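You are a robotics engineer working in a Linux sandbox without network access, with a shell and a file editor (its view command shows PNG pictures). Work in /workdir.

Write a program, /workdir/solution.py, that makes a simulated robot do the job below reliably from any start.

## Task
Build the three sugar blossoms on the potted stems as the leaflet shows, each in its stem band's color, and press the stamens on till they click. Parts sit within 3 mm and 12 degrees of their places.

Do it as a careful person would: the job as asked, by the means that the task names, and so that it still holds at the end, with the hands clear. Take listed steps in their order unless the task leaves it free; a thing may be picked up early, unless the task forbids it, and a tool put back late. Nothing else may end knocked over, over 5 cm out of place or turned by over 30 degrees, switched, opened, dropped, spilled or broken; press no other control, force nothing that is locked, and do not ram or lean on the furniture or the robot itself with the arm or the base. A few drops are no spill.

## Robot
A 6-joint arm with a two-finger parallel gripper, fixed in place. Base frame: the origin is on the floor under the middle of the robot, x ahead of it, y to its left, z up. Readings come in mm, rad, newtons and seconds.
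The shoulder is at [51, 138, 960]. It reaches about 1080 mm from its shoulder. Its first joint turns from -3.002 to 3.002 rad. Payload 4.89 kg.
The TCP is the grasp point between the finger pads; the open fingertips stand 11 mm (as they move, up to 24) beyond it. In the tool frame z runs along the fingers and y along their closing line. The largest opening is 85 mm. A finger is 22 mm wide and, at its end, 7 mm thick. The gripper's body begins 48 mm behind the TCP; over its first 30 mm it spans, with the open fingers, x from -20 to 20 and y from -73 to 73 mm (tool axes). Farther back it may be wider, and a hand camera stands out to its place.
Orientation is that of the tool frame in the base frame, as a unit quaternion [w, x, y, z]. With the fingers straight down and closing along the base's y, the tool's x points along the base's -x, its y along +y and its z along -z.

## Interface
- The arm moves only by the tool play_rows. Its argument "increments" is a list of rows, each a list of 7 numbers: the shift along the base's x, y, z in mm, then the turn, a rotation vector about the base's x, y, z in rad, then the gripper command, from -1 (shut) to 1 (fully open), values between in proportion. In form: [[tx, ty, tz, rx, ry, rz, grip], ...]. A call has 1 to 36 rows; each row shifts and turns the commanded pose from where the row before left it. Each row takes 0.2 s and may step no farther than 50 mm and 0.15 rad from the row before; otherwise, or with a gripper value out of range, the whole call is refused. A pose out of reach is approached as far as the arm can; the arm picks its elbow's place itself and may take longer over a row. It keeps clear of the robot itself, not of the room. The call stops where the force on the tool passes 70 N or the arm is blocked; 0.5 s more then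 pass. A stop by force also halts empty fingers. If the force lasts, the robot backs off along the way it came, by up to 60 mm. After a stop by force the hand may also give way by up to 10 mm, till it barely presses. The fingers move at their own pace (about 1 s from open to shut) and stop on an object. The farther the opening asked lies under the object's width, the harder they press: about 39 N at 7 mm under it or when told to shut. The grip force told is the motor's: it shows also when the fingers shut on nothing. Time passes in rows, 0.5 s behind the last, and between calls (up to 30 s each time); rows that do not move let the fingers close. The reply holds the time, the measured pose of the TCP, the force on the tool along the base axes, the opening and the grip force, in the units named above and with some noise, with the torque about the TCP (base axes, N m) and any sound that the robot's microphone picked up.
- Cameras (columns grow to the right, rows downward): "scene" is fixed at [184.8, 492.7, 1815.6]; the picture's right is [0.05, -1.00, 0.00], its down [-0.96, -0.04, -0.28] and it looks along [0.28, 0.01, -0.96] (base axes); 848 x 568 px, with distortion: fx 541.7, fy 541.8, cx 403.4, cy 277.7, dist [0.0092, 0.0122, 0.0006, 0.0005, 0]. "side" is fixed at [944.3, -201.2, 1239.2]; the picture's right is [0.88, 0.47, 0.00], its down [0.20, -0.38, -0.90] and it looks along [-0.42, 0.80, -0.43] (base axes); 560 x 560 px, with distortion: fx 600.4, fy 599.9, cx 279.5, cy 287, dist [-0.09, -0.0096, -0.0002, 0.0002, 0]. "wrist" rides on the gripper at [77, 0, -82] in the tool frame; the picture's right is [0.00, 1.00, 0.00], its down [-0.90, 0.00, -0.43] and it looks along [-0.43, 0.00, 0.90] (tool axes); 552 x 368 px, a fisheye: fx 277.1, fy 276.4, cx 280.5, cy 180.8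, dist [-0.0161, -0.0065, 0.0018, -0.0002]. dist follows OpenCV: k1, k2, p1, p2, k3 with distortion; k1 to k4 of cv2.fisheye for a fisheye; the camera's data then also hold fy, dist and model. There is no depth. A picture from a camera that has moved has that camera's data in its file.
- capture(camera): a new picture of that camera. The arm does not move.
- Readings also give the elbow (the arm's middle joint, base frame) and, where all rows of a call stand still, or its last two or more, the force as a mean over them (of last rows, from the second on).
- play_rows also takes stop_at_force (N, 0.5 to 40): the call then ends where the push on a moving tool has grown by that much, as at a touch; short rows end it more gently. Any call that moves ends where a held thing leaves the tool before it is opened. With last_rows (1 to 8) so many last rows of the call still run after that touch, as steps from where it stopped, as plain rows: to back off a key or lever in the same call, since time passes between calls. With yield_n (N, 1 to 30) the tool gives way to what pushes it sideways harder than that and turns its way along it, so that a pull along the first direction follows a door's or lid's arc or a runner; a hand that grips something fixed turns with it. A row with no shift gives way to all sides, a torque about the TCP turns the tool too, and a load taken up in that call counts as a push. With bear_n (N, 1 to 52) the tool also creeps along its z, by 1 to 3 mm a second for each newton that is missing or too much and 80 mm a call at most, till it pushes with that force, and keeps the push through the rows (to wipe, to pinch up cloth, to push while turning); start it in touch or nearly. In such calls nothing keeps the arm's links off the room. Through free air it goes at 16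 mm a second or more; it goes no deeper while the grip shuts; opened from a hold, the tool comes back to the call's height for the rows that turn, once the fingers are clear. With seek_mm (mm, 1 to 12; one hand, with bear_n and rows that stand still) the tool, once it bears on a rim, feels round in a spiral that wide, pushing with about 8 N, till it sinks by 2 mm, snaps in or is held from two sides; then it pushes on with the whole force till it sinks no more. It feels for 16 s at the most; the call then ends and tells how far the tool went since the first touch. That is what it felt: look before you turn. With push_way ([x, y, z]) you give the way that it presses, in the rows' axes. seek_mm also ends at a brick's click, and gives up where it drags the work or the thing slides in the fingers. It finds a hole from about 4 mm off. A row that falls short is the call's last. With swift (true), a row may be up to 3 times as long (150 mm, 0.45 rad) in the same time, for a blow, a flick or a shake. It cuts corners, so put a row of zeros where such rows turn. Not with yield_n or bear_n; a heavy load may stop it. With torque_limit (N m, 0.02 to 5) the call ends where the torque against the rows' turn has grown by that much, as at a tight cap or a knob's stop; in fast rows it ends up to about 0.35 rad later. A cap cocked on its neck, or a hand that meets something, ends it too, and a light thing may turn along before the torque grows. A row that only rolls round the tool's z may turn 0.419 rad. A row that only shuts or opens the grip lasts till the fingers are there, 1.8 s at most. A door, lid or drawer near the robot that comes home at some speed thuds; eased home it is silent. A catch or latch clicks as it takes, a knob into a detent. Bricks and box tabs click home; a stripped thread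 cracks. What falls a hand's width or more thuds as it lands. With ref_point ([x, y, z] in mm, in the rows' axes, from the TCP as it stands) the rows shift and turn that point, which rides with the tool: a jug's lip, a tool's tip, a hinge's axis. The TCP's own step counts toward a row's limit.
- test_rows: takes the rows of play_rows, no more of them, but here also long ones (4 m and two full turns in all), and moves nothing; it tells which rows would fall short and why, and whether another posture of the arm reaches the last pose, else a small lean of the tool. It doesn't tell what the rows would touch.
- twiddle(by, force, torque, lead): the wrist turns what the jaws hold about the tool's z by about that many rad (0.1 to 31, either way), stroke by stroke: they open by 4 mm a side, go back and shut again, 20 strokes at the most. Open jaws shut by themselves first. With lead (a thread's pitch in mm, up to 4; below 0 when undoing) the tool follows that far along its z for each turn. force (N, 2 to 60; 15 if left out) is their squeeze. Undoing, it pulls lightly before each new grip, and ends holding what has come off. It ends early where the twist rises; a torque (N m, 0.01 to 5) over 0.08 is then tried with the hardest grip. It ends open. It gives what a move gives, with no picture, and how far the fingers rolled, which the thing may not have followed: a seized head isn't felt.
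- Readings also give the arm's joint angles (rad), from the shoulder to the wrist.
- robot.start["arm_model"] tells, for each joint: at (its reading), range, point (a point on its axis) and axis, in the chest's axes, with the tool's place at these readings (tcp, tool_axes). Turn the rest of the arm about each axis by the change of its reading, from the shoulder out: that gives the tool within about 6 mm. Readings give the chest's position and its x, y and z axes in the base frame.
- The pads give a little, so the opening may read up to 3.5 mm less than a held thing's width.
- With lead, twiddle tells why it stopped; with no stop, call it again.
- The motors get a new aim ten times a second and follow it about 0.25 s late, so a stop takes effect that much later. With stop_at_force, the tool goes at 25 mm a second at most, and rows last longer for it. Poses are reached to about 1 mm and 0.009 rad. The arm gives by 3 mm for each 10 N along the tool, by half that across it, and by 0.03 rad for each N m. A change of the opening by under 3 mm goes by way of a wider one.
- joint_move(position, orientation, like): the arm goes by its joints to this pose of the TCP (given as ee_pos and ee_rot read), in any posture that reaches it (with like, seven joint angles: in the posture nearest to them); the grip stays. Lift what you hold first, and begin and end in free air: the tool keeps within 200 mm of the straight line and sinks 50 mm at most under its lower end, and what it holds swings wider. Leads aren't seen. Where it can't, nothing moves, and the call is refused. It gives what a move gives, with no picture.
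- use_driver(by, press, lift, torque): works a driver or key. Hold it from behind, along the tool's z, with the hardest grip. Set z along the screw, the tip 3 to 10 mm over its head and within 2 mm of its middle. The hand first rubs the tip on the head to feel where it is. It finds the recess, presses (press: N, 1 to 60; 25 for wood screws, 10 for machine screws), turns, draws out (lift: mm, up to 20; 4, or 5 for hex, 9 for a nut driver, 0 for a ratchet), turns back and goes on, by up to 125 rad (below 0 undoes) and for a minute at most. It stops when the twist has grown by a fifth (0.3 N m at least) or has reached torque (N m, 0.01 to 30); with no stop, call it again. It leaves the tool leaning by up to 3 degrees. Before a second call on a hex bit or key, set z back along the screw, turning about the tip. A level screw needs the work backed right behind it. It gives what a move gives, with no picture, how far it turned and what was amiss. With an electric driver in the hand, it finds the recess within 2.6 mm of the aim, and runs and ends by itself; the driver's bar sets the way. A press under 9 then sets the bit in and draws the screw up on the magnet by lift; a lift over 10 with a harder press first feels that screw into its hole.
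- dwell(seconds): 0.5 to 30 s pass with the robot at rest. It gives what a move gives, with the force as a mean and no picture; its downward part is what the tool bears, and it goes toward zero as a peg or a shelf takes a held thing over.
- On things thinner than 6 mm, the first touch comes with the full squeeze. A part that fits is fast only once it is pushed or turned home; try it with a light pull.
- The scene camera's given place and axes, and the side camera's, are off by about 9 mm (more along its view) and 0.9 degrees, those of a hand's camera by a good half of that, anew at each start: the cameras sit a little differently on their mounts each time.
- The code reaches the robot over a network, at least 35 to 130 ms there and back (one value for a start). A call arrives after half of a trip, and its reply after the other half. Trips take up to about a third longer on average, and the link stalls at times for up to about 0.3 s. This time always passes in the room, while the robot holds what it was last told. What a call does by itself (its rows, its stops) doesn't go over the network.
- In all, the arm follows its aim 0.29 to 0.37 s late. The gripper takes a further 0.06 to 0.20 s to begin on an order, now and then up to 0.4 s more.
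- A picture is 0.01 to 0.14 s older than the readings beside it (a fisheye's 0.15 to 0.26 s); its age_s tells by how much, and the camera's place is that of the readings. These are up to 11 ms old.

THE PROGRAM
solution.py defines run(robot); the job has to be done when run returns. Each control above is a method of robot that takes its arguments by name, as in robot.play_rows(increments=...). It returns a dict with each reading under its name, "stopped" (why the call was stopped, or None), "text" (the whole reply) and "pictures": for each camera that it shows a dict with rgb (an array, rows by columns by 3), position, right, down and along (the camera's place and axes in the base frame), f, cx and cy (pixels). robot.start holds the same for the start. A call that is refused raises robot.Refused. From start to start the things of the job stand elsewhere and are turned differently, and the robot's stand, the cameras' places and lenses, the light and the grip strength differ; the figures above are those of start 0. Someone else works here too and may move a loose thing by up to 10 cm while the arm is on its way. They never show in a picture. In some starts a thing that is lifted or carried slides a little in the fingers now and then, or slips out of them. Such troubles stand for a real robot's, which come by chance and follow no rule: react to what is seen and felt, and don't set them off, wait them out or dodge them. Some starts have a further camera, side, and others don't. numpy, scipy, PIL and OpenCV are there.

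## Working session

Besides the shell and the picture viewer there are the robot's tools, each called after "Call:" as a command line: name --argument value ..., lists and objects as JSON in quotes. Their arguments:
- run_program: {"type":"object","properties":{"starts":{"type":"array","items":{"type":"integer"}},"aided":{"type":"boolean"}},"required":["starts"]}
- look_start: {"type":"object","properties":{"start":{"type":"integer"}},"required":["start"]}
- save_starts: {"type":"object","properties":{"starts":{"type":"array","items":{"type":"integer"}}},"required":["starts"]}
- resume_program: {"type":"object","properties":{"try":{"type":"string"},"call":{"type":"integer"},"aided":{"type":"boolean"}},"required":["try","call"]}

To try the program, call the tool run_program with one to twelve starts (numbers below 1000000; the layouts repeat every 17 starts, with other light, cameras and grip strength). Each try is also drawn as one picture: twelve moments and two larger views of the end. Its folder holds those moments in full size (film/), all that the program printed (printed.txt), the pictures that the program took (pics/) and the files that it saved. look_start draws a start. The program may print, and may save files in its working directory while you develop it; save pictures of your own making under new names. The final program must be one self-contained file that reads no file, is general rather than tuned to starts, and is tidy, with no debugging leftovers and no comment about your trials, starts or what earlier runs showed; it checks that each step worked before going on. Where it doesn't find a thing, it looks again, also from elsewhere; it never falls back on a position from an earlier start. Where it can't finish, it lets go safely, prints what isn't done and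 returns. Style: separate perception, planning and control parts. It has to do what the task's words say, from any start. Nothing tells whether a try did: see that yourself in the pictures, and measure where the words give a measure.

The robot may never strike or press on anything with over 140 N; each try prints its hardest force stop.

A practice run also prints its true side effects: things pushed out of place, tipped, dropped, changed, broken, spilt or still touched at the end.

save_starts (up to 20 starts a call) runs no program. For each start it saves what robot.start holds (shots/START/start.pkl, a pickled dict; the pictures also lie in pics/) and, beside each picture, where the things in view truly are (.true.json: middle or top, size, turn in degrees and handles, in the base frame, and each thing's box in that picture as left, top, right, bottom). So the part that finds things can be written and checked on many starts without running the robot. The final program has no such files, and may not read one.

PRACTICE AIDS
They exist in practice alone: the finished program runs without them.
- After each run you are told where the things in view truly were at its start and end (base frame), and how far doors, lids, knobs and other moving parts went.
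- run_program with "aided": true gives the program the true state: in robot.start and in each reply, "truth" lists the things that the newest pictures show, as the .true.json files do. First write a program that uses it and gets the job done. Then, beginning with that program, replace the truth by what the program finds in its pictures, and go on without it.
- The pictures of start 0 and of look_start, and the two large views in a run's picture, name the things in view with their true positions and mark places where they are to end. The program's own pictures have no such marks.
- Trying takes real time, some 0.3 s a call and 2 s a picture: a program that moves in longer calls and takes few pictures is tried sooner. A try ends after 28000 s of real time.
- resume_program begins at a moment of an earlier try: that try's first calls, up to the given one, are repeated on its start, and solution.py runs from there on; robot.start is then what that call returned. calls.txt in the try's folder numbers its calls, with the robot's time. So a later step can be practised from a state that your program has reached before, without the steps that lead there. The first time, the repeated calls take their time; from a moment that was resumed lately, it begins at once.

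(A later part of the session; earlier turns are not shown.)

```bash
cd /workdir; cat src/30_plan.py
```

```text
# ======================================================================================
# Planning
# ======================================================================================

FINGERS_DOWN = np.diag([-1.0, 1.0, -1.0])
TRANSIT_HEIGHT = DESK_HEIGHT + 258      # hand and load pass over the finished blossoms
FULL_OPENING = 85.0
RELEASE_PLAY = 6.0
LINK_RADIUS = 60.0
LEAST_GAP = 6.0
DRAG_LENGTH, DRAG_PITCHES = 36.0, (0, -15, 15, -30, 30, -45, -60)


def tool_axes(yaw, pitch=0.0):
    """Fingers down, closing across the bearing yaw, with the camera behind them; pitch swings them forward."""
    return turn("ZY", [yaw, -pitch]) @ FINGERS_DOWN


def tool_yaw(tool):
    return bearing(tool[:3, 1]) - 90


def tool_pitch(tool):
    return np.degrees(np.arcsin(tool[:3, 2] @ heading(tool_yaw(tool))))


class Reach:
    """What the arm can reach in its present posture, from the joints' description."""

    def __init__(self, start):
        model, chest = start["arm_model"], np.array(start["chest position"], float)
        points, across = np.array(model["point"], float), np.array(model["axis"][1], float)
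        self.shoulder = chest + points[0]
        self.upper_arm, self.forearm = (np.linalg.norm(np.cross(points[a] - points[b], across)) for a, b in ((3, 0), (4, 3)))
        self.offset = (points[5] - points[0]) @ across
        tool_z = np.array(model["tool_axes"], float)[2]
        self.wrist = np.linalg.norm(np.cross(points[6] - points[5], tool_z))
        self.hand = (np.array(model["tcp"]) - points[5]) @ tool_z

    def wrist_joints(self, tool):
        """The first joint's angle, and the places of the three wrist joints relative to the shoulder."""
        last = tool[:3, 3] - self.hand * tool[:3, 2] - self.shoulder
        swing = bearing(last) - np.degrees(np.arcsin(min(self.offset / np.hypot(*last[:2]), 1)))
        across = heading(swing + 90)
        middle = last - self.wrist * unit(np.cross(tool[:3, 2], across))
        return swing, np.array([middle - self.offset * across, middle, last])

    def swing(self, tool):
        return self.wrist_joints(tool)[0]

    def spare(self, tool):
        """How much farther the arm could stretch."""
        return self.upper_arm + self.forearm - 6 - np.linalg.norm(self.wrist_joints(tool)[1][0])

    def roll(self, tool):
        """The last joint's angle."""
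        return bearing(np.cross(heading(self.swing(tool) + 90), tool[:3, 2]) @ tool[:3, :3])

    def allows(self, tool):
        sideways = abs(tool[:3, 2] @ heading(self.swing(tool) + 90))
        if self.spare(tool) <= 0 or abs(self.roll(tool)) >= 166 or sideways >= 0.85:
            return False
        forearm = np.linspace(*self.links(tool)[[0, 6]], 20)
        return clearance(tool, HAND_BOXES, forearm, 100) > LINK_RADIUS + 12

    def links(self, tool):
        """Points along the middle of wrist and forearm."""
        swing, joints = self.wrist_joints(tool)
        stretch = np.linalg.norm(joints[0])
        along = (stretch ** 2 + self.upper_arm ** 2 - self.forearm ** 2) / (2 * stretch)
        bend = np.sqrt(max(self.upper_arm ** 2 - along ** 2, 0))
        elbow = along * unit(joints[0]) + bend * np.cross(unit(joints[0]), heading(swing + 90))
        return self.shoulder + np.r_[np.linspace(elbow, joints[0], 7), np.linspace(joints[0], joints[1], 3), joints[2:]]

    def pulled_in(self, tool):
        """The pose, drawn toward the robot as far as it takes to reach it."""
        for _ in range(8):
            if self.spare(tool) > -0.3:
                break
            tool = shifted(tool, self.spare(tool) * heading(self.swing(tool)))
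        return tool

    def path(self, start, end, step):
        """Poses on the straight way, pulled into reach, turning so that the last joint keeps off its stops."""
        yaws = [self.swing(tool) + self.roll(tool) for tool in (start, end)]
        first, last = (make_pose(tool[:3, 3], turn("z", -yaw) @ tool[:3, :3]) for tool, yaw in zip((start, end), yaws))
        twist = twist_between(first, last)
        swing = np.radians(abs(yaws[1] - yaws[0])) + np.linalg.norm(twist[3:])
        count = int(max(np.linalg.norm(twist[:3]) / step, swing / 0.13)) + 1
        poses = []
        for share in np.arange(1, count + 1) / count:
            pose = twisted(first, share * twist)
            pose[:3, :3] = turn("z", yaws[0] + share * (yaws[1] - yaws[0])) @ pose[:3, :3]
            poses.append(self.pulled_in(pose))
        return poses


def at_height(pose, height):
    return shifted(pose, (height - pose[2, 3]) * UP)


def travel_height(tool):
    """A hand that leans far over has its wrist low, and has to go higher."""
    return TRANSIT_HEIGHT + 3 * max(130 - tilt_of(tool), 0)


def clearance(tool, boxes, points, most=30):
    """The least distance between boxes on the tool and points in the room, or most if that is less."""
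    local = carry(inverse(tool), points)
    local = local[np.all((local > boxes[:, 0].min(axis=0) - most) & (local < boxes[:, 1].max(axis=0) + most), axis=1), None]
    outside = np.maximum(np.maximum(boxes[:, 0] - local, local - boxes[:, 1]), 0)
    return np.sqrt(np.min(np.sum(outside ** 2, axis=-1), initial=most ** 2))


def width_of(kind):
    return kind.span[1] - kind.span[0]


def approach_opening(kind):
    return min(width_of(kind) + 12, FULL_OPENING)


def lift_off(kind):
    """How far a seated part has to rise to be clear of the spindle."""
    return SPINDLE - kind.seat + 2


def grip_on(kind, spin, flip, pitch, lean, depth):
    """The tool's pose in the part's frame, for one of the grips that its symmetry allows.

    pitch turns the hand about the line between the pads, lean tips that line.
    """
    depth += abs(np.sin(np.radians(lean))) * width_of(kind) / 2 + abs(np.sin(np.radians(pitch))) * min(depth / 2, 6)
    touch = make_pose((0, sum(kind.span) / 2, kind.level), turn("x", lean) @ tool_axes(flip, pitch))
    return upright((0, 0, 0), spin) @ touch @ make_pose((0, 0, depth - finger_reach(width_of(kind))))


def grip_styles(kind):
    """Ways to hold a part, as (cost, flip, pitch, lean, depth), the plainest first."""
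    pitches = [0] + [way * pitch for pitch in (6, 12, 18, 24, 30, 36) for way in (1, -1)]
    depths = [kind.depth] + [depth for depth in (6.0, 3.5) if depth < kind.depth]
    leans = (0, 7, -7, 14, -14) if kind is LEAVES else (0,)
    ease = 9 if kind in (SMALL_RING, STAMEN) else 13
    return sorted(((pitch / ease) ** 2 + (lean / 5) ** 2 + 0.7 * (kind.depth - depth), flip, pitch, lean, depth)
                  for flip, pitch, lean, depth in itertools.product((0, 180), pitches, leans, depths))


def pinches(part):
    """Ways to nip a part that lies anyhow, with the line between the pads level. The fingertips may touch down."""
    body = carry(part.pose, part_solid(part.kind, round(radius_of(part.kind) / 12, 1)))
    middle, floor = carry(part.pose, middle_of(part.kind)), body[:, 2].min()
    offsets, heights = np.array(list(itertools.product(np.arange(-12, 13, 2.4), np.arange(-2.5, middle[2] - floor + 8, 2)))).T
    for yaw, pitch in itertools.product(bearing(part.pose[:3, 2]) + np.arange(0, 360, 12), range(-60, 31, 10)):
        axes = tool_axes(yaw, pitch)
        x, y, z = ((body - middle) @ axes).T
        depths = (floor + heights + 11 * abs(axes[2, 0]) - middle[2] - offsets * axes[2, 0]) / axes[2, 2]
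        tips = np.c_[offsets, np.zeros(len(offsets)), depths]
        inside = np.minimum(11 - np.abs(x - tips[:, :1]), tips[:, 2:] - z)
        (low, high), (far_low, far_high) = ([way * np.where(inside > margin, way * y, -99).max(axis=1) for way in (-1, 1)]
                                            for margin in (2, -2))
        for index in np.flatnonzero((low < -2) & (high > 2) & (far_high - high + low - far_low < 1.5)):
            width = high[index] - low[index]
            touches = [(inside[index] > 2) & (np.abs(y - side[index]) < 0.8) for side in (low, high)]
            left, right = (np.c_[x, z][touch] for touch in touches)
            skew = cdist(left, right).min() / width + np.linalg.norm(left.mean(axis=0) - right.mean(axis=0)) / width / 2
            if width < FULL_OPENING - 8 and skew < 0.45:
                place = tips[index] + (0, (low[index] + high[index]) / 2, -finger_reach(width))
                overlap = min(inside[index, touch].max() for touch in touches)
                cost = (2 * skew + abs(axes[:, 1] @ part.pose[:3, 2]) + 0.3 * max(5 - overlap, 0)
                        + 0.35 * max(-heights[index], 0))
                yield Pinch(cost, make_pose(middle + axes @ place, axes), width)


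def box_corners(boxes):
    return boxes[:, list(itertools.product((0, 1), repeat=3)), range(3)].reshape(-1, 3)


OVERTURNING = 98.0      # the tilt from which any part comes to lie upside down
LAY_PITCHES = np.arange(-84, 31, 6)
LAY_UPS = np.array([tool_axes(0, pitch)[2] for pitch in LAY_PITCHES]).T


def layings(kind, held, width):
    """For each of LAY_PITCHES: how badly a held part would land on the desk, and the TCP's height for that."""
    part, fingers, hand = (-np.min(points @ LAY_UPS, axis=0) for points in (
        carry(held, part_solid(kind)), box_corners(finger_boxes(width)), box_corners(HAND_BOXES)))
    heights = np.maximum.reduce([part + 0.5, fingers + 1.5, hand + LEAST_GAP + 1])
    tilts = np.degrees(np.arccos(np.clip(held[:3, 2] @ LAY_UPS, -1, 1)))
    toppling = 3 + 2 * np.tanh((tilts - kind.righting) / 14) + np.tanh((tilts - OVERTURNING) / 7)
    return toppling + tilts / 50 + (heights - part) / 15 + (LAY_PITCHES / 100) ** 2, DESK_HEIGHT + heights


Pinch = namedtuple("Pinch", "cost tool width")
Placing = namedtuple("Placing", "cost spin rise")
Drag = namedtuple("Drag", "hover touch shift")


class Planner:
    """Chooses grips, the hand's pose on a stem and places to look from."""

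    def __init__(self, scene, reach):
        self.scene, self.reach = scene, reach
        self.failed = []        # poses of the tool in which a grip or a move did not work
        self.missed = []        # (part, width) of each grip that did not take

    def failures_at(self, tool):
        """How often it went wrong in about this pose, or plumb above it."""
        return sum(np.linalg.norm(twist_between(other, tool) * [1, 1, 0, 40, 40, 40]) < 14 for other in self.failed)

    def round_stem(self, part, stem):
        """The obstacles, without that stem's own blossom."""
        points = self.scene.solid(but=part)
        local = carry(inverse(self.scene.collar(stem)), points)
        return points[(np.linalg.norm(local[:, :2], axis=1) > 39) | (local[:, 2] < -30)]

    def round_part(self, part):
        """The obstacles, with the desk under the part."""
        below = np.r_[part.pose[:2, 3], DESK_HEIGHT]
        desk = [grid(below - (size, size, 0), below + (size, size, 0), size / 10) for size in (70, 220)]
        return np.concatenate([self.scene.solid(but=part)] + desk)

    def gap(self, tool, opening, points):
        """How far hand and arm stay from the points; the fingers, whose place is known best, count 5 mm more."""
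        links = cdist(self.reach.links(tool), points).min() - LINK_RADIUS
        return min(clearance(tool, finger_boxes(opening), points) + 5, clearance(tool, HAND_BOXES, points), links)

    def passage(self, tool, opening, points):
        """The least gap on the way down to a pose."""
        gap = self.gap(tool, opening, points)
        points = points[np.linalg.norm(points[:, :2] - tool[:2, 3], axis=1) < 300]
        for height in np.arange(tool[2, 3] + 9, TRANSIT_HEIGHT, 9.0):
            points = points[points[:, 2] > height - 60]
            if gap < LEAST_GAP or not len(points):
                break
            gap = min(gap, self.gap(self.reach.pulled_in(at_height(tool, height)), opening, points))
        return gap

    def strain(self, tool, opening, closed, lift, points, berth=0):
        """What it costs to come down to a pose, the last lift mm plumb; infinite where the arm can't.

        berth is the further distance to keep from tall things.
        """
        if not (self.reach.allows(tool) and self.reach.allows(shifted(tool, lift * UP))):
            return np.inf
        gap = self.gap(tool, closed, points)
        if gap >= LEAST_GAP:
            gap = min(gap, self.passage(tool, opening, points))
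        if gap >= LEAST_GAP and berth:
            gap = min(gap, self.passage(tool, opening, points[points[:, 2] > DESK_HEIGHT + 48]) - berth)
        outward = abs(wrap(tool_yaw(tool) - bearing(tool[:3, 3] - self.reach.shoulder)))
        stretch = max(25 - self.reach.spare(shifted(tool, lift * UP)), 0)
        cost = (outward / 70) ** 2 + (max(16 - gap, 0) / 5) ** 2 + (stretch / 20) ** 2 + 30 * self.failures_at(tool)
        return cost if gap >= LEAST_GAP else np.inf

    def placing(self, part, stem, held, points):
        """The cheapest way to put a held part on its stem: its spin, and from how high it slides down by itself."""
        kind, width = part.kind, width_of(part.kind)
        best = Placing(np.inf, 0, 0)
        for rise, spin in itertools.product(np.arange(0, max(lift_off(kind) - 9, 1), 13), np.arange(0, 359, kind.period)):
            if rise / 2.5 < best.cost:
                tool = self.scene.seat(kind, stem) @ upright(rise * UP, spin) @ inverse(held)
                cost = rise / 2.5 + self.strain(tool, width + RELEASE_PLAY, width, lift_off(kind) + 8 - rise, points)
                best = min(best, Placing(cost, spin, rise))
        return best

    def choose_grip(self, part, stem):
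        """The tool's pose in the part's frame that suits both the pick and the stem, or None."""
        kind, seated = part.kind, part.stand is self.scene.pot
        here = self.round_stem(part, stem) if seated else self.round_part(part)
        there, lift = self.round_stem(part, stem), lift_off(kind) + 4 if seated else 22
        berth = 0 if part.stand else 3
        pose = part.pose if part.stand else shifted(part.pose, 1.5 * UP)        # fingertips may brush what it lies on
        best = np.inf, None
        for cost, *style in grip_styles(kind):
            if cost >= best[0]:
                break
            cost += self.placing(part, stem, inverse(grip_on(kind, 0, *style)), there).cost
            for spin in np.arange(0, 359, kind.period) if cost < best[0] else ():
                grip = grip_on(kind, spin, *style)
                total = cost + self.strain(pose @ grip, approach_opening(kind), width_of(kind), lift, here, berth)
                if total < best[0]:
                    best = total, grip
        note("grip cost", best[0])
        return best[1]

    def choose_placing(self, part, stem, held):
        """As placing, and high enough for the fingers to open clear of the parts below; None if there is no way."""
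        placing = self.placing(part, stem, held, self.round_stem(part, stem))
        if np.isinf(placing.cost):
            return None
        tool = self.scene.seat(part.kind, stem) @ upright((0, 0, 0), placing.spin) @ inverse(held)
        boxes = np.r_[finger_boxes(width_of(part.kind) + RELEASE_PLAY), finger_boxes(width_of(part.kind))]
        points = self.scene.solid(but=part)
        rise = next((rise for rise in np.arange(0.8, 8) if clearance(shifted(tool, rise * UP), boxes, points) > 1.2), 8)
        return placing._replace(rise=max(placing.rise, rise))

    def round_workplace(self, part=None, bare=None):
        """The obstacles with the desk, and whatever may stand on it away from the boards, except round a bare place."""
        frame = self.scene.workplace()
        desk = grid((-700, DESK_EDGE - 80, 0), (700, 500, 0), 25)
        unknown = (desk[:, 1] > CLUTTER) | ((np.abs(desk[:, 0]) > 480) & (desk[:, 1] > DESK_EDGE))
        if bare is not None:
            unknown &= np.linalg.norm(carry(frame, desk)[:, :2] - bare[:2], axis=1) > 130
        return np.r_[self.scene.solid(but=part), carry(frame, np.r_[desk, desk[unknown] + 50 * UP, desk[unknown] + 100 * UP])]

    def choose_pinch(self, part):
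        """The pinch by which a part can best be set upright, and the opening to come down with; or None."""
        points, body = self.round_workplace(part, part.pose[:3, 3]), carry(part.pose, part_solid(part.kind))
        options = []
        for cost, tool, width in pinches(part):
            misses = sum(other is part and abs(tried - width) < 3 for other, tried in self.missed)
            options.append(Pinch(cost + misses + layings(part.kind, inverse(tool) @ part.pose, width)[0].min(), tool, width))
        best = np.inf, None
        for pinch in sorted(options, key=lambda pinch: pinch.cost):
            if pinch.cost >= best[0]:
                break
            x, y, z = carry(inverse(pinch.tool), (body + np.linspace(0, -30, 7)[:, None, None] * UP).reshape(-1, 3)).T
            passed = (np.abs(x) < 13) & (z < finger_reach(pinch.width) + 2)
            opening = min(2 * np.abs(y[passed]).max() + 9, FULL_OPENING)
            total = pinch.cost + 0.1 * self.strain(shifted(pinch.tool, 3.5 * UP), opening, pinch.width, 22, points, 3)
            if total < best[0]:
                best = total, (pinch, opening)
        note("pinch cost", best[0], len(options))
        return best[1]

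    def way_out(self, part):
        """The shift that brings a loose part into the open, and the direction away from what is nearest to it."""
        body, things = carry(part.pose, part_solid(part.kind)), self.scene.solid(but=part)
        edge = carry(self.scene.workplace(), grid((-700, DESK_EDGE + 40, 0), (700, DESK_EDGE + 40, 0), 10))
        heights = things[:, 2] - body[:, 2].min()
        walls = np.r_[things[(heights > 2.5) & (heights < 60)], edge] * (1, 1, 0)
        shift = max((DRAG_LENGTH * heading(angle) for angle in range(0, 360, 15)),
                    key=lambda shift: sum(cdist(body * (1, 1, 0) + share * shift, walls).min() for share in (0.25, 0.5, 1)))
        offsets = body.mean(axis=0) * (1, 1, 0) - walls
        return shift, unit(offsets[np.argmin(np.linalg.norm(offsets, axis=1))])

    def choose_drag(self, part):
        """How the shut fingertips can come in along their length, bear on a part and draw it into the open; or None."""
        body, middle = carry(part.pose, part_solid(part.kind)), carry(part.pose, middle_of(part.kind))
        points, (shift, away) = self.round_workplace(part, middle), self.way_out(part)
        best = np.inf, None
        for lead, pitch, yaw in itertools.product((0, 4, 8, 11, 18), DRAG_PITCHES, bearing(away) + np.arange(0, 360, 15)):
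            cost, spot, axes = lead / 2 + (pitch / 25) ** 2, middle + lead * away, tool_axes(yaw, pitch)
            under = body[np.linalg.norm(body[:, :2] - spot[:2], axis=1) < 4]
            if cost >= best[0] or not len(under):
                continue
            touch = make_pose(under[np.argmax(under[:, 2])] - axes @ (11 * np.sign(pitch), 0, finger_reach(0)), axes)
            way = [shifted(touch, 3 * UP - back * axes[:, 2]) for back in (0, 12, 24, 36, 48)]
            way += [shifted(way[0], share * shift) for share in (0.3, 0.6, 1)]
            if all(self.reach.allows(tool) and self.gap(tool, 0, points) >= LEAST_GAP for tool in way):
                cost += self.strain(way[4], 0, 0, 22, points, 3) + self.strain(way[-1], 0, 0, 22, points)
                if cost < best[0]:
                    best = cost, Drag(way[4], touch, shift)
        note("drag cost", best[0], shift)
        return best[1]

    def choose_laying(self, part, held, width):
        """The tool's pose for standing a held part on the bare desk between the boards, or None."""
        spots = carry(self.scene.workplace(), grid((-120, -50, 0), (120, 40, 0), 30))
        taken = np.vstack([self.scene.solid(but=part)] + [tool[:3, 3] for tool in self.failed])
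        room = cdist(spots[:, :2], taken[:, :2]).min(axis=1)
        points = self.round_workplace(part)
        best = np.inf, None
        for cost, height, pitch in sorted(zip(*layings(part.kind, held, width), LAY_PITCHES)):
            for index, yaw in itertools.product(np.argsort(-room)[:6], range(0, 360, 15)):
                crowding = max(75 - room[index], 0) / 40
                if cost + crowding < best[0]:
                    axes = tool_axes(yaw, pitch)
                    tool = at_height(make_pose(spots[index] - axes @ carry(held, middle_of(part.kind)), axes), height)
                    total = cost + crowding + 0.05 * self.strain(tool, width + 12, width, 22, points, 10)
                    if total < best[0]:
                        best = total, tool
        note("laying cost", best[0])
        return best[1]

    def viewpoint(self, camera, targets, yaw, side, pitches):
        """A pose of the tool, high enough to travel, whose camera sees the targets from side mm across its bearing."""
        best = -np.inf, None
        middle, points = targets.mean(axis=0), self.scene.solid()
        for rank, (pitch, ahead, across) in enumerate(itertools.product(pitches, (10, -15, 35, -50), (side, 1.35 * side))):
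            place = middle + ahead * heading(yaw) + across * heading(yaw + 90)
            tool = self.reach.pulled_in(make_pose((*place[:2], TRANSIT_HEIGHT), tool_axes(yaw, pitch)))
            if abs(self.reach.roll(tool)) > 160:
                tool = self.reach.pulled_in(make_pose(tool[:3, 3], turn("z", -np.sign(self.reach.roll(tool)) * 20) @ tool[:3, :3]))
            worth = (10 * camera.sees(carry(inverse(tool), targets)).mean() - 0.04 * rank
                     - np.linalg.norm(tool[:2, 3] - place[:2]) / 40)
            if worth > best[0]:
                worth -= 10 * max(18 - self.gap(tool, FULL_OPENING, points), 0)
            if worth > best[0]:
                best = worth, tool
        return best[1]

    def close_up(self, target, yaw):
        """A pose of the tool low over a target, or None where there is no room for that."""
        points = self.round_workplace()
        for rise, pitch in itertools.product((65, 95, 130, 170), (0, 12, 24, 36)):
            tool = make_pose(target + rise * UP - (rise - 45) * np.radians(pitch) * heading(yaw), tool_axes(yaw, pitch))
            if self.reach.allows(tool) and not self.failures_at(tool) and self.passage(tool, FULL_OPENING, points) > 20:
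                return tool
        return None

    def overview(self, mount, target, yaw, pitch, distance):
        """A pose of the tool, high enough to travel, whose camera faces the target."""
        camera = make_pose(axes=tool_axes(yaw, pitch)) @ mount
        back = max(distance, (TRANSIT_HEIGHT + camera[2, 3] - target[2]) / max(-camera[2, 2], 0.3))
        return self.reach.pulled_in(make_pose(target - back * camera[:3, 2] - camera[:3, 3], tool_axes(yaw, pitch)))
```

```bash
cd /workdir; cat src/40_arm.py; cat dev/shim.py
```

```text
# ======================================================================================
# Control
# ======================================================================================

FAST, SLOW, CREEP = 36.0, 8.0, 2.5      # mm a row


class Setback(Exception):
    """A step did not work; the job looks again and repeats it."""


class Hindered(Setback):
    """A move that should have been free was not."""


class Unfinished(Exception):
    """The job cannot go on."""


def row_twists(aim, poses):
    """Steps through the poses, short enough for a row each and rounded as the robot takes them."""
    for pose in poses:
        whole = twist_between(aim, pose)
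        for left in range(int(max(np.linalg.norm(whole[:3]) / 48, np.linalg.norm(whole[3:]) / 0.145)) + 1, 0, -1):
            twist = twist_between(aim, pose) / left
            twist = np.r_[twist[:3].round(1), twist[3:].round(4)]
            aim = twisted(aim, twist)
            yield twist


class Arm:
    """Moves the tool to poses, and keeps track of the pose that was last commanded."""

    def __init__(self, robot):
        self.robot, self.reading = robot, robot.start
        self.reach = Reach(robot.start)
        self.bias = np.zeros(3)         # of the reported position, against the hand camera's
        self.aim = self.reported
        self.grip = float(np.clip(2 * self.opening / FULL_OPENING - 1, -1, 1))
        self.clicks = 0

    @property
    def reported(self):
        w, x, y, z = self.reading["ee_rot"]
        return make_pose(self.reading["ee_pos"], Rotation.from_quat([x, y, z, w]).as_matrix())

    @property
    def pose(self):
        return shifted(self.reported, -self.bias)

    @property
    def goal(self):
        return shifted(self.aim, -self.bias)

    @property
    def opening(self):
        return self.reading["grip_width"]

    @property
    def squeezes(self):
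        return self.reading["gripper_force"] > 3 and self.opening > 2

    @property
    def force(self):
        mean = re.search(r"mean force: \[(.*?)\]", self.reading["text"])
        return np.array(mean.group(1).split(",") if mean else self.reading["wrist_force"], float)

    def play(self, poses, rest=0, **options):
        """Runs through the poses, then rests for some rows. Returns why it stopped early, or None."""
        twists = list(row_twists(self.aim, [shifted(pose, self.bias) for pose in poses])) + [np.zeros(6)] * rest
        for first in range(0, len(twists), 36):
            block = twists[first:first + 36]
            self.reading = self.robot.play_rows(increments=[[*map(float, twist), self.grip] for twist in block], **options)
            self.clicks += bool(re.search("snap|click", str(self.reading.get("heard"))))
            self.aim = functools.reduce(twisted, block, self.aim)
            if self.reading["stopped"] or np.linalg.norm(self.aim[:3, 3] - self.reported[:3, 3]) > 12:
                self.aim = self.reported
                return self.reading["stopped"] or "it fell short"
        return None

    def move(self, tool, step=FAST, rest=0, **options):
        return self.play(self.reach.path(self.goal, tool, step), rest, **options)

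    def shift(self, shift, step=SLOW, rest=0, **options):
        return self.move(shifted(self.goal, shift), step, rest, **options)

    def follow(self, poses, rest=0, **options):
        """A move through free air."""
        stopped = self.play(poses, rest, **options)
        if stopped or np.linalg.norm(self.force) > 8:
            raise Hindered(f"a move was hindered ({stopped or 'the hand bears on something'})")

    def go(self, tool, step=FAST, rest=0, **options):
        self.follow(self.reach.path(self.goal, tool, step), rest, **options)

    def rise(self, height=TRANSIT_HEIGHT):
        """Goes straight up; where the wrist is folded too far for that, it rights the hand on the way."""
        if self.goal[2, 3] < height - 4:
            try:
                self.go(at_height(self.goal, height))
            except Hindered:
                if "out of reach" not in self.reading["text"]:
                    raise
                self.go(make_pose((*self.goal[:2, 3], height + 50), tool_axes(tool_yaw(self.goal))), SLOW)

    def travel(self, tool, rest=0):
        """Goes up, across and down."""
        height = max(travel_height(self.goal), travel_height(tool))
        self.rise(height)
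        poses = self.reach.path(self.goal, at_height(tool, max(height, tool[2, 3])), FAST)
        if tool[2, 3] < height:
            poses += 2 * poses[-1:] + self.reach.path(at_height(tool, height), tool, FAST * 0.7)
        self.follow(poses, rest)

    def feel_down(self, tool):
        """As travel, but comes down slowly and stops at a touch."""
        self.travel(at_height(tool, max(travel_height(tool), tool[2, 3])))
        self.go(tool, SLOW, rest=2, stop_at_force=5)

    def wipe(self, shift, force):
        """Bears down on what lies just under the fingertips and moves on with that force."""
        self.play(8 * [self.goal] + self.reach.path(self.goal, shifted(self.goal, shift), CREEP), bear_n=force, push_way=[0, 0, -1])
        self.aim = self.reported

    def align(self, tool, tolerance=0.55, tries=5):
        """Corrects the command till the measured position is on the pose; the arm moves in steps of about 1 mm."""
        for _ in range(tries):
            error = tool[:3, 3] - self.pose[:3, 3]
            off = np.abs(error) > (tolerance, tolerance, 0.9)
            if not off.any():
                break
            self.shift(0.8 * error * off)

    def ask_opening(self, opening):
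        self.grip = float(np.clip(2 * opening / FULL_OPENING - 1, -1, 1))

    def set_opening(self, opening):
        self.ask_opening(opening)
        self.play([], rest=3)


class Camera:
    """The hand camera: takes views and knows how it sits on the tool."""

    def __init__(self, robot, arm):
        self.robot, self.arm = robot, arm
        self.sample = View(robot.start["pictures"]["wrist"])
        self.given_mount = make_pose((76.9, 0.06, -81.6), turn("ZX", [90, -25.485]))
        self.correction = np.eye(4)
        self.cast = np.zeros(2)
        self.biases = []

    @property
    def mount(self):
        return self.given_mount @ self.correction

    def adopt(self, correction, views):
        self.correction = correction
        for view in views:
            view.pose = view.given_pose @ correction

    def balance(self, cast, views):
        self.cast = cast
        for view in views:
            view.cast, view.cache = cast, {}

    def take(self, load=NO_FACES):
        """A view from where the hand rests; load holds the faces of what it carries, in the tool's frame."""
        view = View(self.robot.capture(camera="wrist")["pictures"]["wrist"])
        view.tool = view.given_pose @ inverse(self.given_mount)
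        view.opening, view.cast = self.arm.opening, self.cast
        view.obstacles = carry(view.tool, np.r_[finger_faces(view.opening), load])
        self.biases.append(self.arm.reported[:3, 3] - view.tool[:3, 3])
        self.arm.bias = np.mean(self.biases, axis=0)
        view.pose = shifted(view.tool, (self.arm.pose[:3, 3] - view.tool[:3, 3]) / 2) @ self.mount
        return view

    def on_tool(self, view=None, load=NO_FACES):
        """A view in the tool's frame."""
        opening = view.opening if view else self.arm.opening
        return (view or self.sample).placed(self.mount, np.r_[finger_faces(opening), load])



# ---- development logging ----
import pickle as _pk, time as _time
_LOG=[]; _OUT=open('notes.txt','w'); _T=[0.0]; _MAX=[1800]
def _fmt(a):
    if isinstance(a,np.ndarray): return np.array2string(a,precision=2,suppress_small=True,max_line_width=300)
    if isinstance(a,(float,np.floating)): return '%.2f'%a
    return str(a)
def note(*a):
    _OUT.write('%d t%.0f '%(len(_LOG)-1,_T[0])+' '.join(map(_fmt,a))+'\n'); _OUT.flush()
_print=print; _SAID=set()
def print(*a):
    note('>>',*a)
    t=re.sub(r'\(.*','',str(a[0]))
    if 'is on the' not in t and 'not in the hand' not in t and 'blossom is built' not in t and t not in _SAID: _SAID.add(t); _print(str(a[0])[:130])
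_SKIP=('time_s','ee_pos','ee_rot','wrist_force','moment','grip_width','gripper_force','joint angles','elbow','chest position','chest axes',"joints allow a turn about the tool's z of",'mean force','taken','stops so far')
def _slim(r):
    r=dict(r)
    if r.get('pictures'): r['pictures']={k:dict(p,rgb=cv2.imencode('.png',p['rgb'])[1]) for k,p in r['pictures'].items()}
    return r
class _Spy:
    def __init__(s,r): s.r=r; s.start=r.start; s.Refused=r.Refused; _LOG.append(('start',{},_slim(r.start)))
    def __getattr__(s,n):
        def f(**k):
            if len(_LOG)>_MAX[0]: raise KeyboardInterrupt
            r=getattr(s.r,n)(**k); _LOG.append((n,k,_slim(r))); _T[0]=r.get('time_s',_T[0])
            x=[l for l in r['text'].split('\n') if l.split(':')[0] not in _SKIP and l.strip()]
            if n!='capture' and x: note('!!',n,x,r.get('ee_pos'),r.get('grip_width'))
            return r
        return f
_run=run
def run(robot):
    t=_time.time()
    try: _run(_Spy(robot))
    except KeyboardInterrupt: _print('DEV ABORT')
    except Exception:
        import traceback; _t=traceback.format_exc(); note(_t); _print('CRASH',_t[-400:])
    finally:
        _pk.dump(_LOG,open('log.pkl','wb')); _print('real %.0f s, cpu %.0f s, %d pictures'%(_time.time()-t,_time.process_time(),sum(c[0]=='capture' for c in _LOG)))
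```

```bash
cd /workdir; sed -n 1,290p src/50_job.py
```

```text
# ======================================================================================
# The job
# ======================================================================================

STEM_ORDER = (0, 2, 1)      # the tall one in the middle comes last
SPIN_AIM, SPIN_LIMIT = 6.0, 9.0
MOST_ROUNDS = 18
CLEAR_OF_SPINDLE = 4.2      # an opening that cannot nip a spindle
SURE_MATCH, FAIR_MATCH = 0.45, 0.2     # scores of a lost part's fit
ALL_ROUND = (-60, 10), (0, 0), (60, 10), (0, -20)       # views as (yaw off the robot's line of sight, pitch)
ASKANCE = (-100, 5), (-30, 22), (30, 22), (100, 5)
PECKS = np.array([(0, 0, 0), (0, 0, 0), (1.5, 0, 0), (-1.5, 0, 0), (0, 1.5, 0), (0, -1.5, 0),
                  (3, 0, 0), (-3, 0, 0), (4.5, 0, 0), (-4.5, 0, 0)])


class Lookout:
    """Carries the camera round and keeps the scene up to date."""

    def __init__(self, robot, arm, scene, planner):
        self.robot, self.arm, self.scene, self.planner = robot, arm, scene, planner
        self.camera = Camera(robot, arm)
        self.load = NO_FACES
        self.at_first = [], []      # views and known things from before any part was touched

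    def look(self, tool=None):
        if tool is not None:
            self.arm.travel(tool, rest=2)
        return self.camera.take(self.load)

    def look_low(self, tool):
        self.arm.feel_down(tool)
        return self.look()

    def look_at(self, targets, yaw, sides, pitches):
        sight = self.camera.on_tool(load=self.load)
        tools = [self.planner.viewpoint(sight, targets, yaw, side, pitches) for side in sides]
        tools.sort(key=lambda tool: np.linalg.norm(tool[:3, 3] - self.arm.goal[:3, 3]))
        return [self.look(tool) for tool in tools]

    def look_round(self, target, angles, distance):
        """Views of a target from several (yaw off the robot's line of sight, pitch)."""
        outward = bearing(target - self.arm.reach.shoulder)
        return [self.look(self.planner.overview(self.camera.mount, target, outward + yaw, pitch, distance))
                for yaw, pitch in angles]

    def sweep(self):
        """Yields views of the desk round the robot, each with the middle of what it shows."""
        shoulder = self.arm.reach.shoulder
        first = bearing(self.arm.pose[:3, 3] - shoulder)
        for angle in first + np.array([0, 35, 70, 105, -35, -70]):
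            target = np.r_[shoulder[:2], DESK_HEIGHT] + 780 * heading(angle)
            yield self.look_round(target, [(0, 12)], 450)[0], target

    def spot_pot(self):
        """Yields places where the pot seems to stand: from the fixed camera first, then from the hand's."""
        fixed = View(self.robot.start["pictures"]["scene"])
        below = fixed.point_at([fixed.centre], DESK_HEIGHT)[0]
        for view, middle in itertools.chain([(fixed, below)], self.sweep()):
            score, pose = find_by_colour(bowl_shape(), [view], middle, 700, 4.0, [0])
            note("spot", score, pose[:3, 3])
            if score > 0.4 and np.linalg.norm(pose[:2, 3] - self.arm.reach.shoulder[:2]) < 1100:
                yield pose[:3, 3]

    def survey(self):
        """Finds the pot, the leaflet and the boards, calibrates the hand camera and reads the colours."""
        scene, camera = self.scene, self.camera
        for place in self.spot_pot():
            views = self.look_round(place + 120 * UP, [(0, 8), (-50, 22), (-100, 5), (0, -18), (100, 5), (50, 22)], 230)
            views += self.look_round(place, [(35, 10), (-35, 10)], 430)
            matches = match_views(views)
            correction = calibrate_mount(views, matches)
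            if correction is None:
                continue
            note("mount", twist_between(np.eye(4), correction) * [1, 1, 1, 1e3, 1e3, 1e3])
            camera.adopt(correction, views)
            scene.leaflet = find_leaflet(views, matches)
            camera.balance(camera.cast + colour_cast(views, scene.leaflet), views)
            note("cast", camera.cast, len(scene.leaflet))
            if scene.discover(scene.pot, views[:6], upright(place), 140):
                break
        else:
            raise Unfinished("the pot was not found")
        scene.read_band_colours(views[:6])
        for board in scene.boards:
            if not (scene.discover(board, views[6:8], upright(place), 520)
                    or any(scene.discover(board, [view], upright(middle), 520) for view, middle in self.sweep())):
                raise Unfinished(f"the {board.name} was not found")
        for board in reversed(scene.boards):
            views += self.look_round(carry(board.pose, (0, 60, 0)), [(-35, 5), (35, 5)], 380)
            scene.track(board, views[-2:])
        scene.read_ring_colours(views)
        self.at_first = views, scene.coloured()
        note("bands", scene.bands, [part.colour for part in scene.parts[9:]])

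    def track(self, stand, views):
        """Brings a stand's pose up to date; where the views do not show it there, it is searched for."""
        if not self.scene.confirm(stand, views, stand.pose):
            self.relocate(stand)

    def relocate(self, stand):
        """Searches for a stand round its last place, and calls for a new plan if it has moved."""
        scene, before = self.scene, stand.pose
        seen = any(scene.track(stand, self.look_round(before[:3, 3] + 60 * UP, angles, 340)) for angles in (ALL_ROUND, ASKANCE))
        if not seen and stand is scene.pot:
            raise Setback("the pot is not to be seen")
        if np.linalg.norm(stand.pose[:3, 3] - before[:3, 3]) + 1.5 * abs(wrap(yaw_of(stand.pose) - yaw_of(before))) > 8:
            raise Setback(f"the {stand.name} has moved")

    def search_round(self, part, centre, radius, at_first):
        """Looks for a lost part from high up, then closely at each likely place. Returns the best (score, pose)."""
        scene, best = self.scene, (0.0, None)
        views = self.look_round(centre, ALL_ROUND, 380)
        for stand in [scene.pot] + scene.boards:
            if np.linalg.norm(stand.pose[:3, 3] - centre) < 200 and not scene.confirm(stand, views, stand.pose):
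                scene.track(stand, views)
        self.arm.ask_opening(FULL_OPENING)
        for place in spot_loose(part, (views, scene.coloured()), at_first, scene.resting_places(centre, radius)):
            outward = bearing(place - self.arm.reach.shoulder)
            tools = [self.planner.close_up(place, outward + yaw) for yaw in (-70, 0, 70)]
            close = [self.look_low(tool) for tool in tools if tool is not None]
            found = fit_loose(part, close + views * (len(close) < 2), scene.coloured(), scene.faces_near(place), place)
            best = max(best, found, key=lambda found: found[0])
            if best[0] > SURE_MATCH:
                break
        return best

    def search(self, part):
        """Finds a lost part: first along the way on which it was lost, then all over the work area.

        Things of its colour that lay about from the first are passed over till the last, and then have to match it well.
        """
        way = part.way * (1, 1, 0) + DESK_HEIGHT * UP
        areas = [(way.mean(axis=0), np.linalg.norm(way[-1] - way[0]) / 2 + 130)]
        elsewhere = carry(self.scene.workplace(), [(x, y, 0) for x in (-330, 0, 330) for y in (0, 200)])
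        areas += [(centre, 230) for centre in sorted(elsewhere, key=lambda centre: np.linalg.norm(centre - way[0]))]
        rounds = [(area, self.at_first, FAIR_MATCH) for area in areas] + [(areas[0], ([], []), SURE_MATCH)]
        for area, at_first, enough in rounds:
            score, pose = self.search_round(part, *area, at_first)
            if score > enough:
                return part.put(None, pose)
        raise Unfinished(f"the {part} was not found")


class Hand:
    """Picks parts up, keeps track of how they sit between the fingers, and lets them go."""

    def __init__(self, arm, scene, planner, lookout):
        self.arm, self.scene, self.planner, self.lookout = arm, scene, planner, lookout
        self.part, self.held = None, None       # what it holds, and its pose in the tool's frame
        self.fit_to_thread = False
        self.last_felt = None                   # where the part was last known to be in the hand

    def hold(self, part, held):
        self.part, self.held = part, held
        self.lookout.load = carry(held, part.shape.faces) if part else NO_FACES

    def feel_load(self):
        """Makes sure that the part is still held. One that has only come loose is gripped tighter."""
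        arm, part, here = self.arm, self.part, self.arm.pose[:3, 3]
        if not arm.squeezes:
            self.fit_to_thread = False
            arm.set_opening(max(arm.opening - 5, CLEAR_OF_SPINDLE))
            if arm.squeezes:
                raise Setback(f"the {part} has come loose in the fingers")
            self.hold(None, None)
            part.lose(self.last_felt, here)
            raise Setback(f"the {part} is not in the hand")
        self.last_felt = here

    def measure_load(self, view, fresh=False):
        """Measures how the part sits in the hand; tells whether it could be made out."""
        self.feel_load()
        fit = measure_held(self.part, self.held, self.lookout.camera.on_tool(view), fresh)
        if fit.score > 0.1:
            self.hold(self.part, fit.pose)
        return fit.score > 0.1

    def follow_load(self, view):
        """Follows a part that slides in the fingers. One that has turned in them has to be gripped anew."""
        before = self.held
        self.measure_load(view)
        if tilt_of(inverse(before) @ self.held) > 10:
            self.fit_to_thread = False
            raise Setback(f"the {self.part} has turned in the fingers")

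    def locate(self, part, grip):
        """Measures a part on its stand on the way to it."""
        arm, scene, lookout = self.arm, self.scene, self.lookout
        pitch, yaw = tool_pitch(part.pose @ grip), tool_yaw(part.pose @ grip)
        views = lookout.look_at(carry(part.pose, circle(45, 0, 12)), yaw, [0], [pitch, pitch - 12, 0])
        lookout.track(part.stand, views)
        if part.stand is not scene.pot and views[0].sees(carry(scene.pot.pose, scene.pot.body.spots[:, :3])).mean() > 0.5:
            lookout.track(scene.pot, views)
        arm.travel(shifted(part.pose @ grip, (36 + lift_off(part.kind) * (part.stand is scene.pot)) * UP), rest=2)
        views.append(lookout.look())
        fit = scene.measure_part(part, views)
        if fit is None:
            part.lose(part.pose[:3, 3])
            raise Setback(f"the {part} is not where it was")
        part.put(part.stand, fit.pose)

    def close_on(self, part, tool, width):
        """Comes down round a part and closes the fingers on it."""
        arm, loose, place = self.arm, part.stand is None, part.pose[:3, 3]
        arm.go(shifted(tool, 20 * UP), SLOW)
        arm.align(shifted(tool, 20 * UP), 0.8, 2)
        stopped = arm.shift(-20 * UP, CREEP * 2, stop_at_force=6)
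        blocked = stopped and arm.pose[2, 3] > tool[2, 3] + 3.5 * loose
        if not blocked:
            if not stopped and arm.force[2] < 2:
                arm.align(tool, 0.7, 3)
            opening = arm.opening
            for squeeze in (5, 9, 16):
                if not arm.squeezes:
                    arm.set_opening(max(width - squeeze, 1))
            note("gripped", arm.opening, arm.reading["gripper_force"], arm.force, arm.pose[:3, 3] - tool[:3, 3])
            if arm.squeezes:
                held = inverse(arm.pose) @ part.pose
                held[1, 3] = (inverse(tool) @ part.pose)[1, 3]
                self.hold(part, held)
                part.lose(place)
                return self.feel_load()
            arm.set_opening(opening)
        self.planner.failed.append(tool)
        self.planner.missed.append((part, width))
        arm.shift(20 * UP)
        part.lose(place)
        raise Setback(f"the fingers met something beside the {part}" if blocked else f"the fingers missed the {part}")

    def drag(self, part, drag):
        """Draws a part over the desk with a light touch of the shut fingertips."""
        arm, place = self.arm, part.pose[:3, 3]
        note("drag", part, "yaw", tool_yaw(drag.touch), "pitch", tool_pitch(drag.touch))
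        arm.rise()
        arm.set_opening(0)
        arm.feel_down(drag.hover)
        part.lose(place, place + drag.shift)
        arm.go(shifted(drag.touch, 3 * UP), CREEP * 2, rest=2, stop_at_force=4)
        arm.wipe(drag.shift, 4)
        note("dragged", arm.pose[:3, 3] - drag.touch[:3, 3], arm.force, arm.reading["stopped"])
        arm.shift(20 * UP)

    def grip(self, part, stem):
        """Takes hold of a part: ready for its stem if that is possible, else so that it can be set upright."""
        arm, kind, loose = self.arm, part.kind, part.stand is None
        grip = self.planner.choose_grip(part, stem)
        self.fit_to_thread = grip is not None
        if grip is not None:
            opening, width = approach_opening(kind), width_of(kind) * np.hypot(*grip[:2, 1])
        elif part.stand is not self.scene.pot and (choice := self.planner.choose_pinch(part)):
            (_, tool, width), opening = choice
            grip = inverse(part.pose) @ tool
        elif loose and (drag := self.planner.choose_drag(part)):
            self.drag(part, drag)
            raise Setback(f"the {part} had to be drawn into the open")
        else:
            raise Unfinished(f"the fingers cannot get at the {part}")
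        note("pick", part, self.fit_to_thread, "yaw", tool_yaw(part.pose @ grip), "pitch", tool_pitch(part.pose @ grip), "rel", 180 - tilt_of(grip), width, opening)
        arm.rise()
        arm.ask_opening(opening)
        if loose:
            arm.feel_down(shifted(part.pose @ grip, 36 * UP))
        else:
            self.locate(part, grip)
        self.close_on(part, part.pose @ grip, width)
        if self.fit_to_thread and not self.measure_load(self.lookout.look(), fresh=True):
            self.fit_to_thread = not loose

    def lift(self, height):
        self.arm.shift(height * UP, CREEP * 2)
        self.feel_load()

    def release(self, play):
        self.arm.set_opening(self.arm.opening + play)
        self.hold(None, None)

    def lay_down(self):
        """Stands the part on the bare desk, as nearly upright as the grip allows."""
        arm, part, pot = self.arm, self.part, self.scene.pot
        with contextlib.suppress(Setback):
            self.lookout.track(pot, self.lookout.look_round(pot.pose[:3, 3] + 100 * UP, [(0, 8)], 300))
        self.feel_load()
        tool = self.planner.choose_laying(part, self.held, arm.opening)
        if tool is None:
            raise Unfinished(f"there is no room to put the {part} down")
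        note("lay", part, "yaw", tool_yaw(tool), "pitch", tool_pitch(tool), "tilt", tilt_of(tool @ self.held), tool[:3, 3])
        arm.feel_down(shifted(tool, 15 * UP))
        self.feel_load()
        arm.shift((tool[2, 3] - arm.pose[2, 3]) * UP, CREEP, rest=2, stop_at_force=3)
```

```bash
cd /workdir; sed -n 290,530p src/50_job.py
```

```text
        arm.shift((tool[2, 3] - arm.pose[2, 3]) * UP, CREEP, rest=2, stop_at_force=3)
        place = carry(arm.pose @ self.held, middle_of(part.kind))
        self.release(12)
        part.lose(place)
        arm.shift(30 * UP)


class Builder:
    """Puts the parts on the stems."""

    def __init__(self, robot):
        self.arm = Arm(robot)
        self.scene = Scene()
        self.planner = Planner(self.scene, self.arm.reach)
        self.lookout = Lookout(robot, self.arm, self.scene, self.planner)
        self.hand = Hand(self.arm, self.scene, self.planner, self.lookout)
        self.inspected = set()
        self.done = set()       # (kind, stem) of each part that is known to sit

    def feel_in(self, hover, limit):
        """Lowers the part over the spindle's tip in short steps, giving way sideways. Tells whether it went on."""
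        arm, clicks = self.arm, self.arm.clicks
        arm.go(hover, CREEP * 2)
        arm.align(hover)
        give = np.zeros(3)
        for depth in (2, 3.5, 5, 6.5):
            arm.shift((hover[2, 3] - depth - arm.pose[2, 3]) * UP + give, rest=3)
            note("probe", arm.pose[:3, 3] - hover[:3, 3], arm.force)
            self.hand.feel_load()
            if arm.clicks > clicks:
                break
            sideways = arm.force * (1, 1, 0)
            give = 0.8 * unit(sideways) * (np.linalg.norm(sideways) > 0.9)
            if arm.force[2] > limit:
                arm.shift((depth + 0.5) * UP)
                return False, 1.5 * give
        return True, give

    def press(self, seated, clicks):
        """Pushes the held stamen home. Tells whether it is fast: by its click, or else by a light pull."""
        arm = self.arm
        while arm.force[2] < (5 if arm.clicks > clicks else 13) and arm.pose[2, 3] > seated[2, 3] - 9:
            arm.shift(-UP, rest=3)
            note("press", arm.pose[:3, 3] - seated[:3, 3], arm.force, arm.clicks - clicks, arm.opening)
        arm.shift(arm.force[2] * 0.3 * UP, rest=3)
        if arm.clicks > clicks:
            return True
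        start = arm.goal
        for _ in range(6):
            arm.shift(UP, rest=3)
            note("pull", arm.pose[:3, 3] - seated[:3, 3], arm.force)
            if arm.force[2] < -1.2:
                arm.move(start, CREEP)
                return True
        return False

    def thread(self, stem, attempt):
        """Brings the held part onto its stem, presses it home if it is a stamen, and lets go."""
        arm, hand, part, scene, lookout = self.arm, self.hand, self.hand.part, self.scene, self.lookout
        kind, clicks = part.kind, arm.clicks
        placing = self.planner.choose_placing(part, stem, hand.held)
        if placing is None:
            hand.fit_to_thread = False
            raise Setback(f"the {part} cannot be put on as it is held")
        seat = upright(kind.seat * UP, placing.spin)
        yaw = tool_yaw(scene.collar(stem) @ seat @ inverse(hand.held))
        views = lookout.look_at(carry(scene.collar(stem), np.outer(np.linspace(kind.seat, SPINDLE, 6), UP)), yaw,
                                (-55, 55), (20, 8, -8, 32))
        hand.follow_load(views[-1])
        lookout.track(scene.pot, views)
        arm.travel(shifted(scene.collar(stem) @ seat @ inverse(hand.held), (lift_off(kind) + 8) * UP), rest=2)
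        views.append(lookout.look())
        hand.follow_load(views[-1])
        if not scene.stays(scene.pot, views[-1]) and attempt < 2:
            self.start_over(0)
        seated = scene.measure_spindle(stem, views) @ seat @ inverse(hand.held)
        lead = np.zeros(3)
        for peck in PECKS[:2 + 4 * attempt]:
            hover = shifted(seated, lift_off(kind) * UP + lead + turn("z", yaw) @ peck)
            entered, give = self.feel_in(hover, 3.5 if kind is STAMEN and attempt else 1.8)
            lead += give
            if entered:
                break
        else:
            raise Setback(f"the {part} met the spindle's tip")
        note("lead", lead, placing)
        if arm.clicks == clicks:
            rise = 2 if kind is STAMEN else placing.rise
            arm.shift(give + (seated[2, 3] + rise - arm.pose[2, 3]) * UP, CREEP, rest=2, stop_at_force=5)
            note("lowered", arm.pose[:3, 3] - seated[:3, 3], arm.force, arm.reading["stopped"])
            if arm.pose[2, 3] > seated[2, 3] + rise + 4.5 and kind is not STAMEN:
                hand.lift(lift_off(kind))
                raise Setback(f"the {part} did not slide down the spindle")
        if not scene.stays(scene.pot, lookout.look()) and attempt < 2 and arm.clicks == clicks:
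            self.start_over(lift_off(kind))
        self.let_sit(stem, seat, seated, clicks)

    def start_over(self, rise):
        """Takes the part away from a stem that is not seen where it should be."""
        self.hand.lift(rise)
        self.lookout.relocate(self.scene.pot)
        raise Setback("the pot was not seen from close by")

    def let_sit(self, stem, seat, seated, clicks):
        arm, part = self.arm, self.hand.part
        if part.kind is STAMEN and not self.press(seated, clicks):
            self.hand.lift(lift_off(STAMEN))
            raise Setback("the stamen did not click")
        self.hand.release(RELEASE_PLAY)
        part.put(self.scene.pot, self.scene.collar(stem) @ seat)
        arm.shift((seated[2, 3] + lift_off(part.kind) + 8 - arm.pose[2, 3]) * UP, SLOW)

    def measure_seated(self, part):
        """Looks at a part that should be on a stem, till it is seen turned right. Returns whether it is there."""
        scene, yaw, views = self.scene, tool_yaw(self.arm.goal), []
        for side in (45, -45):
            views += self.lookout.look_at(carry(part.pose, part.shape.edges[::6, 0]), yaw, [side], (5, 20, -10))
            self.lookout.track(scene.pot, views)
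            fit = scene.measure_part(part, views)
            if fit:
                part.put(scene.pot, upright(part.pose[:3, 3], yaw_of(fit.pose)))
                if scene.spin_error(part) < SPIN_AIM:
                    break
        return fit is not None

    def sits_right(self, part):
        """Whether a part on its stem is turned as the leaflet shows; the first look is the stricter."""
        if not self.measure_seated(part):
            part.lose(part.pose[:3, 3])
            raise Setback(f"the {part} is not on its stem")
        tolerance = SPIN_LIMIT if part in self.inspected else SPIN_AIM
        self.inspected.add(part)
        return self.scene.spin_error(part) < tolerance

    def find(self, part, stem):
        """Finds a lost part; one that was lost over its stem may have slid down the spindle."""
        seat = self.scene.seat(part.kind, stem)
        if np.linalg.norm(part.way[:, :2] - seat[:2, 3], axis=1).min() < 120:
            guess = copy.copy(part)
            guess.put(self.scene.pot, seat)
            if self.measure_seated(guess):
                return part.put(self.scene.pot, guess.pose)
        self.lookout.search(part)

    @contextlib.contextmanager
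    def attempt(self):
        try:
            yield
        except Setback as setback:
            print(f"Trying again: {setback}.")
            if isinstance(setback, Hindered):
                self.planner.failed.append(self.arm.pose)

    def mount(self, part, stem):
        """Works on a part, from wherever it is, till it sits on its stem. A stamen is known to sit by its click."""
        hand, attempts = self.hand, 0
        if part.stand is None and part.local is not None:
            part.lose(part.pose[:3, 3])
        for _ in range(MOST_ROUNDS):
            with self.attempt():
                if hand.part:
                    hand.feel_load()
                    if not hand.fit_to_thread or attempts > 2:
                        hand.lay_down()
                    else:
                        attempts += 1
                        self.thread(stem, attempts - 1)
                        if part.kind is STAMEN:
                            return
                if part.local is None:
                    self.find(part, stem)
                seated, attempts = part.stand is self.scene.pot, 0
                if seated and part.kind is not STAMEN and self.sits_right(part):
                    return
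                hand.grip(part, stem)
                if seated and part.kind is STAMEN:
                    return self.let_sit(stem, upright(STAMEN.seat * UP), self.arm.pose, self.arm.clicks)
                hand.lift(14 + lift_off(part.kind) * seated)
        raise Unfinished(f"the {part} could not be put on")

    def let_go(self):
        """Puts down what the hand still holds."""
        for _ in range(5):
            with self.attempt():
                if self.hand.part:
                    self.hand.lay_down()
        if self.hand.part:
            raise Unfinished(f"the {self.hand.part} could not be put down")

    def do_step(self, kind, stems):
        """Puts one kind of part on the stems. A part that gives trouble gets a second turn after the others."""
        parts = [part for part in self.scene.parts if part.kind is kind]
        if parts[0].colour in PETAL_COLOURS:
            parts.sort(key=lambda part: self.scene.bands.index(part.colour))
        else:
            parts = [parts[STEM_ORDER.index(stem)] for stem in range(3)]
        for stem in 2 * stems:
            if (kind, stem) not in self.done:
                try:
                    self.mount(parts[stem], stem)
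                    self.done.add((kind, stem))
                    print(f"The {parts[stem]} is on the {self.scene.bands[stem]} stem.")
                except Unfinished as problem:
                    print(f"Left for now: {problem}.")
                    self.let_go()

    def build(self):
        self.lookout.survey()
        for _ in range(2):      # the second pass takes up what the first had to leave
            stems = list(STEM_ORDER)
            for kind in STEPS:
                self.do_step(kind, stems)
                stems = [stem for stem in stems if (kind, stem) in self.done]
        self.arm.rise(TRANSIT_HEIGHT + 80)

    def report(self):
        names = self.scene.bands or ("first", "second", "third")
        for stem, name in enumerate(names):
            missing = [kind.name for kind in STEPS if (kind, stem) not in self.done]
            print(f"Not done on the {name} stem: {', '.join(missing)}." if missing else f"The {name} blossom is built.")


def run(robot):
    builder = Builder(robot)
    try:
        builder.build()
    except Exception as problem:        # whatever it was, the hand must not keep a part or stay among the stems
        note("STOP", __import__("traceback").format_exc())
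        print(f"Stopped: {problem}.")
        with contextlib.suppress(Unfinished, Setback, robot.Refused):
            builder.let_go()
            builder.arm.rise()
    builder.report()
```

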